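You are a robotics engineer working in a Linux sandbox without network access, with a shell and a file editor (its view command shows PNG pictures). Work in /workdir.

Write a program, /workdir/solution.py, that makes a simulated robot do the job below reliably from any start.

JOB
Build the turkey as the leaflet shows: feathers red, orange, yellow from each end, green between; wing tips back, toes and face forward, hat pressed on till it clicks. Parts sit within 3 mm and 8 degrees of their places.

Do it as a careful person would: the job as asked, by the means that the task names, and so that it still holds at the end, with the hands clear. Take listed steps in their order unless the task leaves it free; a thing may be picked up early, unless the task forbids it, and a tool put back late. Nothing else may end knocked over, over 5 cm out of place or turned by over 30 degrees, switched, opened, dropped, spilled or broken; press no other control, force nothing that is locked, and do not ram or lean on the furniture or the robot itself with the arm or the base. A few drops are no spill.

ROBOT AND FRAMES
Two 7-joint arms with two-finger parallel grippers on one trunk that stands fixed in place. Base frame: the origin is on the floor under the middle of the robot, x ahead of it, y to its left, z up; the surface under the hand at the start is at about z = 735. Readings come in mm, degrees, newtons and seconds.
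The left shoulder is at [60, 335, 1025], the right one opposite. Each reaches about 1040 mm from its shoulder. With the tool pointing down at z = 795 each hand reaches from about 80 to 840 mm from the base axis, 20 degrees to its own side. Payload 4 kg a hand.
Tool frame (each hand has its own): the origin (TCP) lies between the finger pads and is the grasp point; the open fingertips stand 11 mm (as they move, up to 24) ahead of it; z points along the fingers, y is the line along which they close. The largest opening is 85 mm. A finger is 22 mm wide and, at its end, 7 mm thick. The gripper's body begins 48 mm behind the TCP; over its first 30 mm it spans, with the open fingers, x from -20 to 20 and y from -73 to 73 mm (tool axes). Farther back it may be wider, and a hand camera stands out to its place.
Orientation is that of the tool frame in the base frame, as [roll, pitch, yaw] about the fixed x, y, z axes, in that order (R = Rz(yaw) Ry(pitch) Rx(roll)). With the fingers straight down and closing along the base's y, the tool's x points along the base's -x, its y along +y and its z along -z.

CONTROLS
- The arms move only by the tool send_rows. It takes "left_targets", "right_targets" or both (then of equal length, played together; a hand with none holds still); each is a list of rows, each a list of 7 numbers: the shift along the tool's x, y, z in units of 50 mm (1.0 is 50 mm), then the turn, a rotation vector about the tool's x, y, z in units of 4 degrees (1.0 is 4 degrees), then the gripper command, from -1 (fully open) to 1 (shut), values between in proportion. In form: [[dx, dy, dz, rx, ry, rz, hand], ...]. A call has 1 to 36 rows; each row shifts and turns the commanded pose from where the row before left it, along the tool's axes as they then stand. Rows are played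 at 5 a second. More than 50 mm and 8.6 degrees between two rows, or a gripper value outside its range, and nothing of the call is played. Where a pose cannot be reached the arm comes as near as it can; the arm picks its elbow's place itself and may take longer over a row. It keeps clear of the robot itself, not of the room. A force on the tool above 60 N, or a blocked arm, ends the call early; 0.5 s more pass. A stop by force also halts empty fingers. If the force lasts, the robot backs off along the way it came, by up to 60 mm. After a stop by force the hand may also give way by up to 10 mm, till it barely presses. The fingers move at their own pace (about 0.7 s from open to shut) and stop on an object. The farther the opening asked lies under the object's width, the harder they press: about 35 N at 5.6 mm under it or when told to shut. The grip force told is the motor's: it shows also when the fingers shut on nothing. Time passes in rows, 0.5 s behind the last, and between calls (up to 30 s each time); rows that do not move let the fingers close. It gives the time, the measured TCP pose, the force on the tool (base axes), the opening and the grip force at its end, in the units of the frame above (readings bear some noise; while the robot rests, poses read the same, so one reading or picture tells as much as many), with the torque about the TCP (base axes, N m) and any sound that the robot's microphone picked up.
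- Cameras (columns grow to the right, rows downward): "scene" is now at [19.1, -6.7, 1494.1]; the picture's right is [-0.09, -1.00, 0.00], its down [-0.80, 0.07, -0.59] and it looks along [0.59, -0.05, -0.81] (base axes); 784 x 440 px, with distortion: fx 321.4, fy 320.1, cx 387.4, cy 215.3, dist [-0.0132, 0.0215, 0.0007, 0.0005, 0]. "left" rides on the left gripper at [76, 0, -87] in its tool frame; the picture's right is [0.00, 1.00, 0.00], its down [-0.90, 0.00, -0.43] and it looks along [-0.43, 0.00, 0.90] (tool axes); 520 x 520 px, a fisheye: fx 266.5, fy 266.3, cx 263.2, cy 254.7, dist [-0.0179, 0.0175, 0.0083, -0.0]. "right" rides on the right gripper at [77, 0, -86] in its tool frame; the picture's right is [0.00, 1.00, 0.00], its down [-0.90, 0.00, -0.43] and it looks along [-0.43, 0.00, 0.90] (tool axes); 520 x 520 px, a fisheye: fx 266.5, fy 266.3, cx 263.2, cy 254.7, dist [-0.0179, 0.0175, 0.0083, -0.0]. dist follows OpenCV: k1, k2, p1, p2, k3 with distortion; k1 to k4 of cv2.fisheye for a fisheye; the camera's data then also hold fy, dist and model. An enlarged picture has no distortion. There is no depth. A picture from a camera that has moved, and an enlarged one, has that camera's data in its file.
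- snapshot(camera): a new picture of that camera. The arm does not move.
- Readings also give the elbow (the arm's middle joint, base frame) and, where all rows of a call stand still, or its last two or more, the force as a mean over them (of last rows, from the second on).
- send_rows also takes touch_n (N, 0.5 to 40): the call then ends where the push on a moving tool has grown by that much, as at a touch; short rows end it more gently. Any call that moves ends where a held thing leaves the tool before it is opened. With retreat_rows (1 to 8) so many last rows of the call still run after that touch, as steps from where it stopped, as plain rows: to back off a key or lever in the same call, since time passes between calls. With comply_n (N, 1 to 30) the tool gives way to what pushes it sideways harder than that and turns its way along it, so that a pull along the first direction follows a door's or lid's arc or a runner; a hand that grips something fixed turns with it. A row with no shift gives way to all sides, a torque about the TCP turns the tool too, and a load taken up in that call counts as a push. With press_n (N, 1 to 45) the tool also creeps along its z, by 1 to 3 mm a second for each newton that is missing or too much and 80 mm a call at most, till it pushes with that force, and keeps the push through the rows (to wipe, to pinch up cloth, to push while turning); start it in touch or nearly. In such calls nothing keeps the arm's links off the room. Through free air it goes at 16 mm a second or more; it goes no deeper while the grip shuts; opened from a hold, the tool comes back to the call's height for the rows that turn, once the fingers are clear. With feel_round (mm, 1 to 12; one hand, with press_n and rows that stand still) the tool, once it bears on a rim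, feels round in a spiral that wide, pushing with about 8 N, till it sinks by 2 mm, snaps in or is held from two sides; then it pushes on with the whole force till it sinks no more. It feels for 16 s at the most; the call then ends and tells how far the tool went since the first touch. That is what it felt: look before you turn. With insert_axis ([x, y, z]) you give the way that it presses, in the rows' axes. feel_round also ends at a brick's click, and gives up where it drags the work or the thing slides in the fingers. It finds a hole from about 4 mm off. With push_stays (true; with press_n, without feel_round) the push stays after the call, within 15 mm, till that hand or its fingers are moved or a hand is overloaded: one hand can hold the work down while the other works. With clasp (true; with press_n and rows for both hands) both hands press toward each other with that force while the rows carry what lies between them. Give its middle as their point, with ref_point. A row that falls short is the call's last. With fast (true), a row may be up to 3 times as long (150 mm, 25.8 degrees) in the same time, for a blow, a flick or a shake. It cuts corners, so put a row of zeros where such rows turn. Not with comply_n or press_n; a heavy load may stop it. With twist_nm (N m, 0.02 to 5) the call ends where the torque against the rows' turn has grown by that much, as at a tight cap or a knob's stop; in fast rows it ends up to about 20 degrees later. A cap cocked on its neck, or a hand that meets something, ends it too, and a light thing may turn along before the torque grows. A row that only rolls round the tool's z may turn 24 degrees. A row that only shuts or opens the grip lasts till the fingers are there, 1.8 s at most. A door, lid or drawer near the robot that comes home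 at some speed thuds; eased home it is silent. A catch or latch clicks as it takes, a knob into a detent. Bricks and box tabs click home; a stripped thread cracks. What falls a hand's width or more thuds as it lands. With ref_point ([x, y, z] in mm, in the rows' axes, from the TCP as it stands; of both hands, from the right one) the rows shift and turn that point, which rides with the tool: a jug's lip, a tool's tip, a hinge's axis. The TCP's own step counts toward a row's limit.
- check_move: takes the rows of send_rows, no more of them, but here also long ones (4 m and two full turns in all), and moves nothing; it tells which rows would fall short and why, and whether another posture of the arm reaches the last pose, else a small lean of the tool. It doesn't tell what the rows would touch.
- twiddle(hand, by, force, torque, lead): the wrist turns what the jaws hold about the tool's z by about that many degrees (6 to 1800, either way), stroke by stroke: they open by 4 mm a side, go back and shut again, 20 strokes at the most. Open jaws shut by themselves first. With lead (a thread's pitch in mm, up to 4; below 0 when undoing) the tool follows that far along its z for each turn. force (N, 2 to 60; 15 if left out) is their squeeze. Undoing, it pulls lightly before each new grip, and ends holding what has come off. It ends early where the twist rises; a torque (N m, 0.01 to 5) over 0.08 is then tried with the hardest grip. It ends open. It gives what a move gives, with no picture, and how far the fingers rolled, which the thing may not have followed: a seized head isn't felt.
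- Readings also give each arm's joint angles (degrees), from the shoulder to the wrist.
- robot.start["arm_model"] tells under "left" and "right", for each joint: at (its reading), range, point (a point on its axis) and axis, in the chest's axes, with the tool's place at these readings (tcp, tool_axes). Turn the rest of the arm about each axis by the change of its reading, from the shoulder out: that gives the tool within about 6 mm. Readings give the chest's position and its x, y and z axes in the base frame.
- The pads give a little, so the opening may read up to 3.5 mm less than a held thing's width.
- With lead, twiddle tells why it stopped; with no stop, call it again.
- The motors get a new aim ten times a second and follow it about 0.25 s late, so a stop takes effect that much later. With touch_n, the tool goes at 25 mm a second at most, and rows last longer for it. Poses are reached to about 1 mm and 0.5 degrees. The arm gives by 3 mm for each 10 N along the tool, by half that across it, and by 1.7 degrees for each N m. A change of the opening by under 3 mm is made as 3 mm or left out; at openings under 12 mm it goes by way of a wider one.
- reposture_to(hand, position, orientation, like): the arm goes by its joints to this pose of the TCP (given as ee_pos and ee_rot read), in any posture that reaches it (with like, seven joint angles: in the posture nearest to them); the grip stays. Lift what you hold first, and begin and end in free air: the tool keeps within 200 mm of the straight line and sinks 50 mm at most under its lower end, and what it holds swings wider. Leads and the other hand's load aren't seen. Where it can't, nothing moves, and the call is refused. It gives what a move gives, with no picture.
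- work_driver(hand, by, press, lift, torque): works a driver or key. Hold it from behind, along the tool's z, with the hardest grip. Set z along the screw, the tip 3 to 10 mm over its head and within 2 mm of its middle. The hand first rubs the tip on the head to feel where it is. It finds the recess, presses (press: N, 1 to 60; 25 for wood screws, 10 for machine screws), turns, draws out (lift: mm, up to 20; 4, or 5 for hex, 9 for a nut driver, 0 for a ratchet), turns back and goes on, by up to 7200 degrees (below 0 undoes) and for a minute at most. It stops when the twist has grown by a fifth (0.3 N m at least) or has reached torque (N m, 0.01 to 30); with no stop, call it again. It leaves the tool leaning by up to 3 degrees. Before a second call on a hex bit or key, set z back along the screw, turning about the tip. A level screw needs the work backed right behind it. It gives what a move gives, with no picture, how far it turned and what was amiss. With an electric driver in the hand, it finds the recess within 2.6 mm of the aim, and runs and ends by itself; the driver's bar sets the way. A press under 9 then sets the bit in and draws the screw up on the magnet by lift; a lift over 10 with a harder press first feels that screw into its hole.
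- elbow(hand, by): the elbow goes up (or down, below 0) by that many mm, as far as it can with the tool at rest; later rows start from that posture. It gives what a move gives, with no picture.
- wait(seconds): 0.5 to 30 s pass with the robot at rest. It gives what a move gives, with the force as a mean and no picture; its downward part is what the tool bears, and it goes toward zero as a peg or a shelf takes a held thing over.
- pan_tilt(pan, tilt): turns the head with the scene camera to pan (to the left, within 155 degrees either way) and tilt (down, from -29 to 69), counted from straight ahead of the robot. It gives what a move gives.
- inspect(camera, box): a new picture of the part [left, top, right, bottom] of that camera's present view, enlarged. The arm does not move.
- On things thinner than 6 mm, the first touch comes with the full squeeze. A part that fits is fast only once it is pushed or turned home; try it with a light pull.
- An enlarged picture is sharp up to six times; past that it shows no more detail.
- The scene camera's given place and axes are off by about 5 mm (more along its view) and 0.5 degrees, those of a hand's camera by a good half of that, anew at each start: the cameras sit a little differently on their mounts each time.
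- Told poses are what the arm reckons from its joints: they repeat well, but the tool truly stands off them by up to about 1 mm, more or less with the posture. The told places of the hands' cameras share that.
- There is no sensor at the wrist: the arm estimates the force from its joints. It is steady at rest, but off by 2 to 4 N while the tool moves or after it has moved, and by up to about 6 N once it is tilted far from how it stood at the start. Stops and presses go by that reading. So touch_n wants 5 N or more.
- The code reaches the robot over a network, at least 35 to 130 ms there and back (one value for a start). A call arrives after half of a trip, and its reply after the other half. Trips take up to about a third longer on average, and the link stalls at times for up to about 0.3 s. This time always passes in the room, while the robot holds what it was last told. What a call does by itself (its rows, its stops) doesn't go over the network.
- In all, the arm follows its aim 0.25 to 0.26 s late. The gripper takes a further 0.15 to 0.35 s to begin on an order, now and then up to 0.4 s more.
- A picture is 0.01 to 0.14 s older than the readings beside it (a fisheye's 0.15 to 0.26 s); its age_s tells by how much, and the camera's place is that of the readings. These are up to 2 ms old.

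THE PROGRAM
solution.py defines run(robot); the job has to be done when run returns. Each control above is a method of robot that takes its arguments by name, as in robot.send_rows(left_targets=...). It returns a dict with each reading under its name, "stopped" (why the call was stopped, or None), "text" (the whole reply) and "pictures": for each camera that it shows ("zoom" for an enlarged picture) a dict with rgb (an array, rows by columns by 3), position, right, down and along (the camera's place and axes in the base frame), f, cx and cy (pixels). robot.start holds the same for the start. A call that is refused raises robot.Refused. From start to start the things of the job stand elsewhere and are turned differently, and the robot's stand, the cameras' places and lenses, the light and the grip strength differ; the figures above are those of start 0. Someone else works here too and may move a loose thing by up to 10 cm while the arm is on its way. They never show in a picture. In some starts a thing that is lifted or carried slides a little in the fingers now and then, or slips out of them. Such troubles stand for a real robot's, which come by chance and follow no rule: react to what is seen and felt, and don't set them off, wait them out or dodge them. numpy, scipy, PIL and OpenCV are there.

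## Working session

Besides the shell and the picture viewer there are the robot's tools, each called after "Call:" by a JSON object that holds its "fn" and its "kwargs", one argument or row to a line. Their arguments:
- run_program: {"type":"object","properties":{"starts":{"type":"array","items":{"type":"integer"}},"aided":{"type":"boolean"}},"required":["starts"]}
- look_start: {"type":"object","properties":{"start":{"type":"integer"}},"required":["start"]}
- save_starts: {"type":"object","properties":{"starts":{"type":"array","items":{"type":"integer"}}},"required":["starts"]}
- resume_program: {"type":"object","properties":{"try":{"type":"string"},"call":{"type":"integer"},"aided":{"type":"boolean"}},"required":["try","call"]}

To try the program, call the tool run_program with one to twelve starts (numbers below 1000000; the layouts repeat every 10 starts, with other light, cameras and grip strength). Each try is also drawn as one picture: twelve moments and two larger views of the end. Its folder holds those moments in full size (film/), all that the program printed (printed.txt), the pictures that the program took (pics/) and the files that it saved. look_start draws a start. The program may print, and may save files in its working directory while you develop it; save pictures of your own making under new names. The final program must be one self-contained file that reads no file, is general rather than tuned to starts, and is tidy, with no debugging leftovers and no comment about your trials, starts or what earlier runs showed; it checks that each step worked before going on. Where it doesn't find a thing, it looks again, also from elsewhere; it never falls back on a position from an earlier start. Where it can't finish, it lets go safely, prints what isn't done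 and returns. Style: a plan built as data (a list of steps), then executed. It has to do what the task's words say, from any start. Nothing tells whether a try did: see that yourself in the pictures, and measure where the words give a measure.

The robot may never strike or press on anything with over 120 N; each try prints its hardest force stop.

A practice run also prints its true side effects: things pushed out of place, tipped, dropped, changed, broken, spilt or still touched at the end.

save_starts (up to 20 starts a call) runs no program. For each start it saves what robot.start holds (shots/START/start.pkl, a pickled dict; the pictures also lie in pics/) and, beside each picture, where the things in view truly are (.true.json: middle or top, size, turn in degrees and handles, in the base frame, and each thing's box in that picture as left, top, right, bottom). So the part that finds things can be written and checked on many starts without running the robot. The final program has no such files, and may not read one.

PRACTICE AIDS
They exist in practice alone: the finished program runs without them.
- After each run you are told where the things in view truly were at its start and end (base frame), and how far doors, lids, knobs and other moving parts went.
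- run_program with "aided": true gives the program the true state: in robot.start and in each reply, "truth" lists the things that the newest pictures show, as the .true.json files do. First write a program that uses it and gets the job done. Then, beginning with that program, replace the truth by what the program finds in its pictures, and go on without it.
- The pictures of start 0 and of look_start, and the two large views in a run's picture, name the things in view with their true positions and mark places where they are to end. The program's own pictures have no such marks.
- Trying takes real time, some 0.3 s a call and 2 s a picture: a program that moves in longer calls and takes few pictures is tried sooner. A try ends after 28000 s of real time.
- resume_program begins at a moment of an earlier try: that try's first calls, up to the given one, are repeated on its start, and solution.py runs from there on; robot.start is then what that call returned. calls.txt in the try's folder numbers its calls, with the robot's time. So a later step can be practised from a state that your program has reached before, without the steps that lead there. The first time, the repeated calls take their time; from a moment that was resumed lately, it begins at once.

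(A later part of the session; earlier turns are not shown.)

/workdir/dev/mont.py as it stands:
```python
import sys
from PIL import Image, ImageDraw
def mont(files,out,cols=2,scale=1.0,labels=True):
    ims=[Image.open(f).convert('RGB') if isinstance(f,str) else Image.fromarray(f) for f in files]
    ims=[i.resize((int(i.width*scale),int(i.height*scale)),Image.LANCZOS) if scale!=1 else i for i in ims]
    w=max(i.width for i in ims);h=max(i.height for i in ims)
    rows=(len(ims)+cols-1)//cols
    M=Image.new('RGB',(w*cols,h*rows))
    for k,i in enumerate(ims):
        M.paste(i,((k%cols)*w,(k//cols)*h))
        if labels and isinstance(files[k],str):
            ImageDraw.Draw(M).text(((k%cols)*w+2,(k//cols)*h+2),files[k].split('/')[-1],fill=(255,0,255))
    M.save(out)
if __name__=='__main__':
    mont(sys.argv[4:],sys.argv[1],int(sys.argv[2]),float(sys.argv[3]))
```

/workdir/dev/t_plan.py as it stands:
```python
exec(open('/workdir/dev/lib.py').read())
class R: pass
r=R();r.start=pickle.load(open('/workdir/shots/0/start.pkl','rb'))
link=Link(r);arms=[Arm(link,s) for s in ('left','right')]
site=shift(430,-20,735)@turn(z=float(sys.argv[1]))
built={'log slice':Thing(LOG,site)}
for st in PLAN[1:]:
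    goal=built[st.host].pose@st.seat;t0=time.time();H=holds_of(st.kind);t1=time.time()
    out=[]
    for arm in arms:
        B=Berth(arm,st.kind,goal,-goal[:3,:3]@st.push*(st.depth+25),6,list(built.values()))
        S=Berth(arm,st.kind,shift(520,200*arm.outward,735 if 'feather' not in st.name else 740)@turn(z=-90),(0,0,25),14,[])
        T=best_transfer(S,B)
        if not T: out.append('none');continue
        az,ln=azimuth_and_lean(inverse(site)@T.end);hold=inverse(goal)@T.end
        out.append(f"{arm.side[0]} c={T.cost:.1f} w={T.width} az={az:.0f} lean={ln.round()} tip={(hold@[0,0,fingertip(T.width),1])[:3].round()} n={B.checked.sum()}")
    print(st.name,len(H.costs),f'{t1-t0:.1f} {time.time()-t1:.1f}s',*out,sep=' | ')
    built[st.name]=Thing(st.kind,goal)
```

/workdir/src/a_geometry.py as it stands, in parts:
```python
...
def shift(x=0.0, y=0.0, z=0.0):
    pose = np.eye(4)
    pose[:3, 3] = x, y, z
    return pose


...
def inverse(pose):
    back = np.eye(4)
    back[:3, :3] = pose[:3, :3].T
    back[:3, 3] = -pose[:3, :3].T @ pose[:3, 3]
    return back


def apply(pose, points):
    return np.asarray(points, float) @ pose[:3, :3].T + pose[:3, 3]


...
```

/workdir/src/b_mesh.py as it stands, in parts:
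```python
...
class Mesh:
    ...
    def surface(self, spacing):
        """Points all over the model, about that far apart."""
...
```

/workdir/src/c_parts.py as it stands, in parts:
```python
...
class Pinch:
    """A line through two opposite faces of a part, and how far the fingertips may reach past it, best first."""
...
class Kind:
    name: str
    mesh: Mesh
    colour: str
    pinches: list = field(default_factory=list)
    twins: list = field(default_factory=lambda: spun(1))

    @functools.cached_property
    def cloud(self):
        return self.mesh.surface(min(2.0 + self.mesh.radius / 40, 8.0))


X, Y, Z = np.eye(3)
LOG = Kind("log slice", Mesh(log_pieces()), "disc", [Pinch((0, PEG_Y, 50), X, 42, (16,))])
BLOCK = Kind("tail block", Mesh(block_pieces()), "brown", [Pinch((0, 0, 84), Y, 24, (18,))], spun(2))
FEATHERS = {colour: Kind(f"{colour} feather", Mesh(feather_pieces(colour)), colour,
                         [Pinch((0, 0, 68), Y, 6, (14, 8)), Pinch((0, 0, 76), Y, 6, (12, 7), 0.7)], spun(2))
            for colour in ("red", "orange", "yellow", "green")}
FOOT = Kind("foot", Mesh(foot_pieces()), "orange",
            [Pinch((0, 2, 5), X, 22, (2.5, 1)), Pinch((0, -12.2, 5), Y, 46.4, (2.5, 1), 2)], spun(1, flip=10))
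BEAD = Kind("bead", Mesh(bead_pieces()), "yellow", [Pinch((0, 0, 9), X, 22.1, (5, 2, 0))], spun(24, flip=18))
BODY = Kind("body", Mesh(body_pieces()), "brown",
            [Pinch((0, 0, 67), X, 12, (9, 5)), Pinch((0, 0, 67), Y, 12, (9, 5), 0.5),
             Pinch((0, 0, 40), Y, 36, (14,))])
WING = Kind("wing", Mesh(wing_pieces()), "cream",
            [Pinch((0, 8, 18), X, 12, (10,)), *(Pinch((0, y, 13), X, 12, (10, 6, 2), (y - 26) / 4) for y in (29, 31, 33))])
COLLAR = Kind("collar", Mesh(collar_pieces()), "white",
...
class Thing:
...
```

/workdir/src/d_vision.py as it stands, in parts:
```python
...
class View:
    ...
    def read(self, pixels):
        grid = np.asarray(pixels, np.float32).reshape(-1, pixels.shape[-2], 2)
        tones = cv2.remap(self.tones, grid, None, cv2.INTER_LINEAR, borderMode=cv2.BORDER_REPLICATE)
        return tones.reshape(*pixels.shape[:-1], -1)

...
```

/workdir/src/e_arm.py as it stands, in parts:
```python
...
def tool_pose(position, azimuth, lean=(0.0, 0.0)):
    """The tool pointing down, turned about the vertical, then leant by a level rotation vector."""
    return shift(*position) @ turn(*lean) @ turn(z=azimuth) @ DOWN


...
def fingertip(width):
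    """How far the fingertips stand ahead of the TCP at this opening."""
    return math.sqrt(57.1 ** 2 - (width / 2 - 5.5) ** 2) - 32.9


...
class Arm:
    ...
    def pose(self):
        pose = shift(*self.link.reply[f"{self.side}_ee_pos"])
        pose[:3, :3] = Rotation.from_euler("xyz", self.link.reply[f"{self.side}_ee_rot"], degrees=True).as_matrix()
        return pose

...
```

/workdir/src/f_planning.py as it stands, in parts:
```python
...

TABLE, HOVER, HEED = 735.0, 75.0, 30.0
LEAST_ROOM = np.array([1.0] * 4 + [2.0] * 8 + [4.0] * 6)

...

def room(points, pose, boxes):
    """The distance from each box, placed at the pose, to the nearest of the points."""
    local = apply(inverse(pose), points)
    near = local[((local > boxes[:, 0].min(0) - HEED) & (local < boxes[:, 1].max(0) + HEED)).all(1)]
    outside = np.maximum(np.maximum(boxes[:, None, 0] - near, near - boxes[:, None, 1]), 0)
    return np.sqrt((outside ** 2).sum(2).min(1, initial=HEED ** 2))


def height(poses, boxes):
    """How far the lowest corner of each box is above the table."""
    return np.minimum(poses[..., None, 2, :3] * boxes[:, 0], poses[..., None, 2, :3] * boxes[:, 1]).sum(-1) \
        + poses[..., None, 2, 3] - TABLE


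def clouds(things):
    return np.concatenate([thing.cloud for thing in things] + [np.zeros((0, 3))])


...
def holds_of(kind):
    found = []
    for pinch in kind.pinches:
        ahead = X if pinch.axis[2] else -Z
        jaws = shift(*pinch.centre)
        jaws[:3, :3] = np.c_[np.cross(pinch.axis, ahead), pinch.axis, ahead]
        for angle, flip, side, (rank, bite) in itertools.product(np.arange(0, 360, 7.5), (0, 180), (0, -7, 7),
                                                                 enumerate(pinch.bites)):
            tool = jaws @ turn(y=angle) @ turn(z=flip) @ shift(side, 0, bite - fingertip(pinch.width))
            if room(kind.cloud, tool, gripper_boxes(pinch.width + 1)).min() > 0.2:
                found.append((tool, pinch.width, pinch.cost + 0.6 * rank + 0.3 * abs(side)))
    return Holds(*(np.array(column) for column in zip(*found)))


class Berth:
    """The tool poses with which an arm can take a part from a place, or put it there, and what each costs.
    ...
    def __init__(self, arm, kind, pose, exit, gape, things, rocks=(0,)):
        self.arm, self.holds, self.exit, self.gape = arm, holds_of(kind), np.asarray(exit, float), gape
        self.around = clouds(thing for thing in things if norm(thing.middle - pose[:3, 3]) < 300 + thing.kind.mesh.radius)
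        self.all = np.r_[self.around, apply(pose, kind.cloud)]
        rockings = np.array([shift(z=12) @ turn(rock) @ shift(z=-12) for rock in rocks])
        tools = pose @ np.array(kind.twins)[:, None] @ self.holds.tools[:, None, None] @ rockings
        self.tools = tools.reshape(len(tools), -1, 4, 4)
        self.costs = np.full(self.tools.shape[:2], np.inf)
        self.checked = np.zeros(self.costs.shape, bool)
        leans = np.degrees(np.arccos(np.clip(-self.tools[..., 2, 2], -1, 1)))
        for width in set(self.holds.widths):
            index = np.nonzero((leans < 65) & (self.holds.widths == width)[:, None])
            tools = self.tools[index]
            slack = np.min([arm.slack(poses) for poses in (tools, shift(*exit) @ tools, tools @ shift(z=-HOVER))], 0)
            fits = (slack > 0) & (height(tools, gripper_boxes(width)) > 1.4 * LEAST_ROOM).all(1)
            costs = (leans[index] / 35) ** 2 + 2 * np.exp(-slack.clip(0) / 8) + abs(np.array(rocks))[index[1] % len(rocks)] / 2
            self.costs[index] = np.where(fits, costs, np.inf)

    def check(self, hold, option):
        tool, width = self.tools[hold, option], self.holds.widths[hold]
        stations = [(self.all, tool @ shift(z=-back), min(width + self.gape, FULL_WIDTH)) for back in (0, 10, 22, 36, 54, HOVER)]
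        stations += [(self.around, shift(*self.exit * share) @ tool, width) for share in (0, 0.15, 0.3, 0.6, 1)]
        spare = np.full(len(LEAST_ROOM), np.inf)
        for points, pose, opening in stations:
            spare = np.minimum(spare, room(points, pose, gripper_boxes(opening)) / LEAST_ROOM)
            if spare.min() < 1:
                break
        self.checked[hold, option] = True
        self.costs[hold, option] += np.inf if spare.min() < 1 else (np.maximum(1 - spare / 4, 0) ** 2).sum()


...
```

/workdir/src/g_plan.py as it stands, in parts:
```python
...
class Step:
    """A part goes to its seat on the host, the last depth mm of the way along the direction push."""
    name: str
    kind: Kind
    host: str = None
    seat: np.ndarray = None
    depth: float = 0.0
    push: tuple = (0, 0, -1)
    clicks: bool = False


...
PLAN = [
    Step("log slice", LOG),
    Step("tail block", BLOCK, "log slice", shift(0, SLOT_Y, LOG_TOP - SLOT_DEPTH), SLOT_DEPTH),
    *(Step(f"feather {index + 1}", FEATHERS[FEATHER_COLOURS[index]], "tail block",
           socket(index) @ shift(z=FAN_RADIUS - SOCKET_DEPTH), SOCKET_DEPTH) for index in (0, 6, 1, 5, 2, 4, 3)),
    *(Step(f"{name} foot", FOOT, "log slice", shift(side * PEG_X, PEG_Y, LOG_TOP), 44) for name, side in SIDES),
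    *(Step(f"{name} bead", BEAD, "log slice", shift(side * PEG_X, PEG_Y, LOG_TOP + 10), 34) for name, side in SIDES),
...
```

```bash
cd /workdir && python - <<'E'
s=open('src/e_arm.py').read()
a=s.index('@functools.cache\ndef gripper_boxes');b=s.index('@functools.cache\ndef gripper_kinds')
s=s[:a]+'''@functools.cache
def gripper_boxes(width):
    """Boxes that hold the gripper and the wrist, as low and high corners in the tool frame; pads first."""
    tip, inner = fingertip(width), width / 2
    finger = np.array([[(-11, inner, tip - 37.5), (11, inner + 7, tip)],
                       [(-8, inner + 7, tip - 38), (8, inner + 13.5, tip - 6)],
                       [(-14, inner + 1, tip - 48), (14, inner + 14.5, tip - 38)],
                       [(-14, inner + 14, tip - 62), (14, inner + 33, tip - 41.5)],
                       [(-19.5, min(inner + 1, 30), -100), (19.5, max(inner + 15, 22), tip - 46)],
                       [(-15, 20, -100), (15, min(inner + 52, 74), tip - 58)]])
    fixed = [[(-20, -42, -100), (20, 42, -48)], [(-39, -39, -170), (39, 39, -96)],
             [(30, -15, -118), (100, 15, -82)], [(35, -46, -172), (73, 46, -138)],
             [(-56, -25, -124), (-24, 25, -84)], [(-46, -46, -360), (46, 46, -170)]]
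    fingers = np.stack([finger, np.sort(finger * (1, -1, 1), 1)], 1).reshape(-1, 2, 3)
    return np.concatenate([fingers, fixed])


'''+s[b:]
open('src/e_arm.py','w').write(s)
s=open('src/f_planning.py').read()
a=s.index('def room(');b=s.index('def height(')
s=s[:a]+'''def room(points, pose, boxes, heed=30.0):
    """The distance from each box, placed at the pose, to the nearest of the points, up to heed."""
    back = inverse(pose).astype(np.float32)
    local, low, high = back[:3, :3] @ points.T + back[:3, 3:], *boxes.transpose(1, 2, 0).astype(np.float32)
    near = local[:, None, ((local > low.min(1)[:, None] - heed) & (local < high.max(1)[:, None] + heed)).all(0)]
    outside = np.maximum(np.maximum(low[..., None] - near, near - high[..., None]), 0)
    return np.sqrt((outside * outside).sum(0).min(1, initial=heed ** 2))


'''+s[b:]
s=s.replace("TABLE, HOVER, HEED = 735.0, 75.0, 30.0","TABLE, HOVER = 735.0, 75.0")
s=s.replace("[np.zeros((0, 3))])","[np.zeros((0, 3))]).astype(np.float32)").replace("np.r_[self.around, apply(pose, kind.cloud)]","np.r_[self.around, clouds([Thing(kind, pose)])]")
s=s.replace("room(points, pose, gripper_boxes(opening)) / LEAST_ROOM","room(points, pose, gripper_boxes(opening), 16) / LEAST_ROOM")
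s=s.replace("np.arange(0, 360, 7.5)","range(0, 360, 5)").replace("gripper_boxes(pinch.width + 1)).min()","gripper_boxes(pinch.width + 1), 1).min()")
s=s.replace("np.array([1.0] * 4 + [2.0] * 8 + [4.0] * 6)","np.array([0.9] * 4 + [1.5] * 8 + [3.0] * 6)")
open('src/f_planning.py','w').write(s)
s=open('src/c_parts.py').read()
s=s.replace("*(Pinch((0, y, 13), X, 12, (10, 6, 2), (y - 26) / 4) for y in (29, 31, 33))","*(Pinch((0, y, 13), X, 12, (4, 2, 0), (y - 30) / 3) for y in (32, 33.5, 35))")
open('src/c_parts.py','w').write(s)
s=open('src/g_plan.py').read()
s=s.replace("    clicks: bool = False","    drop: float = 0.0\n    clicks: bool = False").replace("LOG_TOP), 44)","LOG_TOP), 44, drop=6)")
open('src/g_plan.py','w').write(s)
s=open('dev/t_plan.py').read()
s=s.replace("Berth(arm,st.kind,goal,","Berth(arm,st.kind,shift(z=st.drop)@goal,").replace("hold=inverse(goal)@T.end","hold=inverse(shift(z=st.drop)@goal)@T.end;sp=np.minimum(room(B.around,T.end,gripper_boxes(T.width)),room(B.around,T.end,gripper_boxes(T.width+6)))").replace(" n={B"," sp={sp[:4].min():.1f},{sp[4:12].min():.1f},{sp[12:].min():.0f} n={B").replace("for st in PLAN[1:]:\n","for st in PLAN[1:]:\n    if 'feath' in st.name: built[st.name]=Thing(st.kind,built[st.host].pose@st.seat);continue\n")
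open('dev/t_plan.py','w').write(s)
E
python dev/t_plan.py -130
```

```text
tail block | 214 | 0.6 0.3s | l c=0.4 w=24 az=0 lean=[ 0. -0.] tip=[ 0.  0. 66.] sp=30.0,30.0,30 n=20 | r c=0.4 w=24 az=-0 lean=[ 0. -5.] tip=[ 2.  0. 66.] sp=30.0,30.0,30 n=8
right foot | 1368 | 0.5 0.3s | l c=2.0 w=22.0 az=90 lean=[ 5. -0.] tip=[0. 2. 3.] sp=2.8,4.1,12 n=16 | r c=0.8 w=22.0 az=90 lean=[ 5. -0.] tip=[0. 2. 3.] sp=2.8,4.1,12 n=12
left foot | 1368 | 0.0 0.2s | l c=1.7 w=22.0 az=90 lean=[ 5. -0.] tip=[0. 2. 3.] sp=1.9,3.9,12 n=18 | r c=1.1 w=22.0 az=90 lean=[ 5. -0.] tip=[0. 2. 3.] sp=1.9,3.9,12 n=20
right bead | 1296 | 0.3 2.6s | l c=0.4 w=22.1 az=120 lean=[4. 3.] tip=[-0.  0.  4.] sp=3.1,6.8,9 n=372 | r c=0.2 w=22.1 az=45 lean=[ 4. -4.] tip=[0. 0. 4.] sp=3.1,6.7,10 n=124
left bead | 1296 | 0.0 4.2s | l c=0.5 w=22.1 az=135 lean=[4. 4.] tip=[-0.  0.  4.] sp=2.0,6.7,10 n=424 | r c=0.6 w=22.1 az=135 lean=[4. 4.] tip=[-0.  0.  4.] sp=2.0,6.7,10 n=440
body | 920 | 1.8 0.2s | l c=0.6 w=12 az=-90 lean=[ 0. -0.] tip=[ 0.  0. 58.] sp=30.0,30.0,20 n=20 | r c=0.6 w=12 az=-90 lean=[ 0. -0.] tip=[ 0.  0. 58.] sp=30.0,30.0,20 n=15
right wing | 4320 | 1.5 2.9s | l c=5.7 w=12 az=-90 lean=[10. -0.] tip=[ 0. 39. 14.] sp=2.3,5.2,4 n=250 | r c=5.4 w=12 az=90 lean=[10. -0.] tip=[ 0. 39. 14.] sp=2.3,5.2,4 n=544
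left wing | 4320 | 0.0 3.8s | l c=5.7 w=12 az=-90 lean=[10. -0.] tip=[ 0. 39. 14.] sp=2.3,5.2,4 n=359 | r c=5.5 w=12 az=90 lean=[10. -0.] tip=[ 0. 39. 14.] sp=2.3,5.2,4 n=542
collar | 2592 | 1.0 0.5s | l c=0.3 w=43.3 az=-75 lean=[-0. -0.] tip=[ 0. -0.  2.] sp=2.7,24.6,18 n=36 | r c=0.3 w=43.3 az=105 lean=[0. 0.] tip=[-0.  0.  2.] sp=2.7,24.6,20 n=36
head | 864 | 0.4 0.1s | l c=0.2 w=38 az=-90 lean=[-5.  0.] tip=[-0. -1. 24.] sp=16.8,30.0,30 n=2 | r c=0.2 w=38 az=-90 lean=[-5.  0.] tip=[-0. -1. 24.] sp=16.8,30.0,30 n=2
hat | 126 | 0.5 1.0s | l c=0.8 w=26 az=135 lean=[4. 4.] tip=[-0.  0.  7.] sp=6.7,30.0,30 n=96 | r c=0.8 w=26 az=-120 lean=[-4.  3.] tip=[-0. -0.  7.] sp=6.4,30.0,30 n=100
```

```bash
cd /workdir && cat > dev/t_dbg.py <<'E'
exec(open('/workdir/dev/lib.py').read())
built={'log slice':Thing(LOG,np.eye(4))}
names='pad pad hold hold k1 k1 k2 k2 in in out out palm base cam white back wrist'.split()
for st in PLAN[1:]:
    goal=built[st.host].pose@st.seat
    if st.name=='left wing': break
    built[st.name]=Thing(st.kind,goal)
P=np.concatenate([apply(t.pose,t.kind.mesh.surface(1.5)) for n,t in built.items() if n!='log slice']).astype(np.float32)
P=P[(P[:,0]>-20)&(P[:,2]>60)]
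W=WING.mesh.surface(0.7);W=W[W[:,0]>5.9]
for az in (90,-90):
  for lean in (0,2.5,5,7.5,10,12.5):
    R=[]
    for y in np.arange(30,42,1.):
      for z in np.arange(2,22,1.):
        h=tool_pose((0,y,z),az,(lean,0))@shift(z=-fingertip(12))
        d=np.min([room(P,shift(x)@goal@h,gripper_boxes(w),10) for x,w in ((0,12),(0,17),(8,12),(16,12))],0)
        l=apply(inverse(h),W);area=((abs(l[:,0])<11)&(l[:,2]<fingertip(12))).sum()*.49
        R.append((area,y,z,d))
    for m in (1.5,2.5):
        ok=[r for r in R if r[3][:12].min()>=m and r[3][12:].min()>=m+1]
        if ok:
            a,y,z,d=max(ok,key=lambda r:r[0]);print(az,lean,m,f'area {a:.0f} y {y} z {z}',*[f'{names[k]}={d[k]:.1f}' for k in range(18) if d[k]<5])
E
time python dev/t_dbg.py
```

```text
90 0 1.5 area 91 y 31.0 z 18.0 pad=2.0 back=3.0
90 0 2.5 area 68 y 32.0 z 19.0 pad=3.0 back=3.8
90 2.5 1.5 area 116 y 32.0 z 16.0 pad=1.9 hold=4.8 back=2.5
90 2.5 2.5 area 78 y 33.0 z 18.0 pad=3.0 back=4.0
90 5 1.5 area 122 y 33.0 z 15.0 pad=1.6 hold=4.4 back=2.9
90 5 2.5 area 97 y 34.0 z 16.0 pad=2.7 back=3.6
90 7.5 1.5 area 120 y 35.0 z 13.0 pad=2.1 hold=4.8 k1=4.9 back=2.5
90 7.5 2.5 area 90 y 35.0 z 16.0 pad=2.5 back=4.9
90 10 1.5 area 124 y 36.0 z 12.0 pad=1.6 hold=4.2 k1=3.0 back=3.0
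90 10 2.5 area 96 y 37.0 z 13.0 pad=2.7 pad=4.2 k1=4.0 back=3.6
90 12.5 1.5 area 100 y 38.0 z 12.0 pad=2.1 pad=3.3 hold=4.6 k1=2.1 out=4.8 back=4.3
90 12.5 2.5 area 71 y 38.0 z 15.0 pad=2.7 pad=3.3
-90 0 1.5 area 76 y 31.0 z 19.0 pad=2.0 cam=3.0
-90 0 2.5 area 54 y 32.0 z 20.0 pad=3.0 cam=4.0
-90 2.5 1.5 area 89 y 32.0 z 18.0 pad=2.0 hold=4.9 cam=3.3
-90 2.5 2.5 area 61 y 33.0 z 19.0 pad=3.0 cam=4.3
-90 5 1.5 area 110 y 33.0 z 16.0 pad=1.7 hold=4.5 cam=2.8
-90 5 2.5 area 84 y 34.0 z 17.0 pad=2.8 cam=3.7
-90 7.5 1.5 area 103 y 34.0 z 16.0 pad=1.5 hold=4.2 cam=4.4
-90 7.5 2.5 area 90 y 35.0 z 16.0 pad=2.5 cam=4.3
-90 10 1.5 area 114 y 36.0 z 13.0 pad=1.8 hold=4.3 k1=4.0 cam=3.0
-90 10 2.5 area 88 y 37.0 z 14.0 pad=4.2 pad=2.8 cam=3.8
-90 12.5 1.5 area 100 y 38.0 z 12.0 pad=3.3 pad=2.1 hold=4.6 k1=2.1 out=4.8 cam=3.5
-90 12.5 2.5 area 71 y 38.0 z 15.0 pad=3.3 pad=2.7
real	2m3.995s
user	1m59.076s
sys	0m0.188s
```

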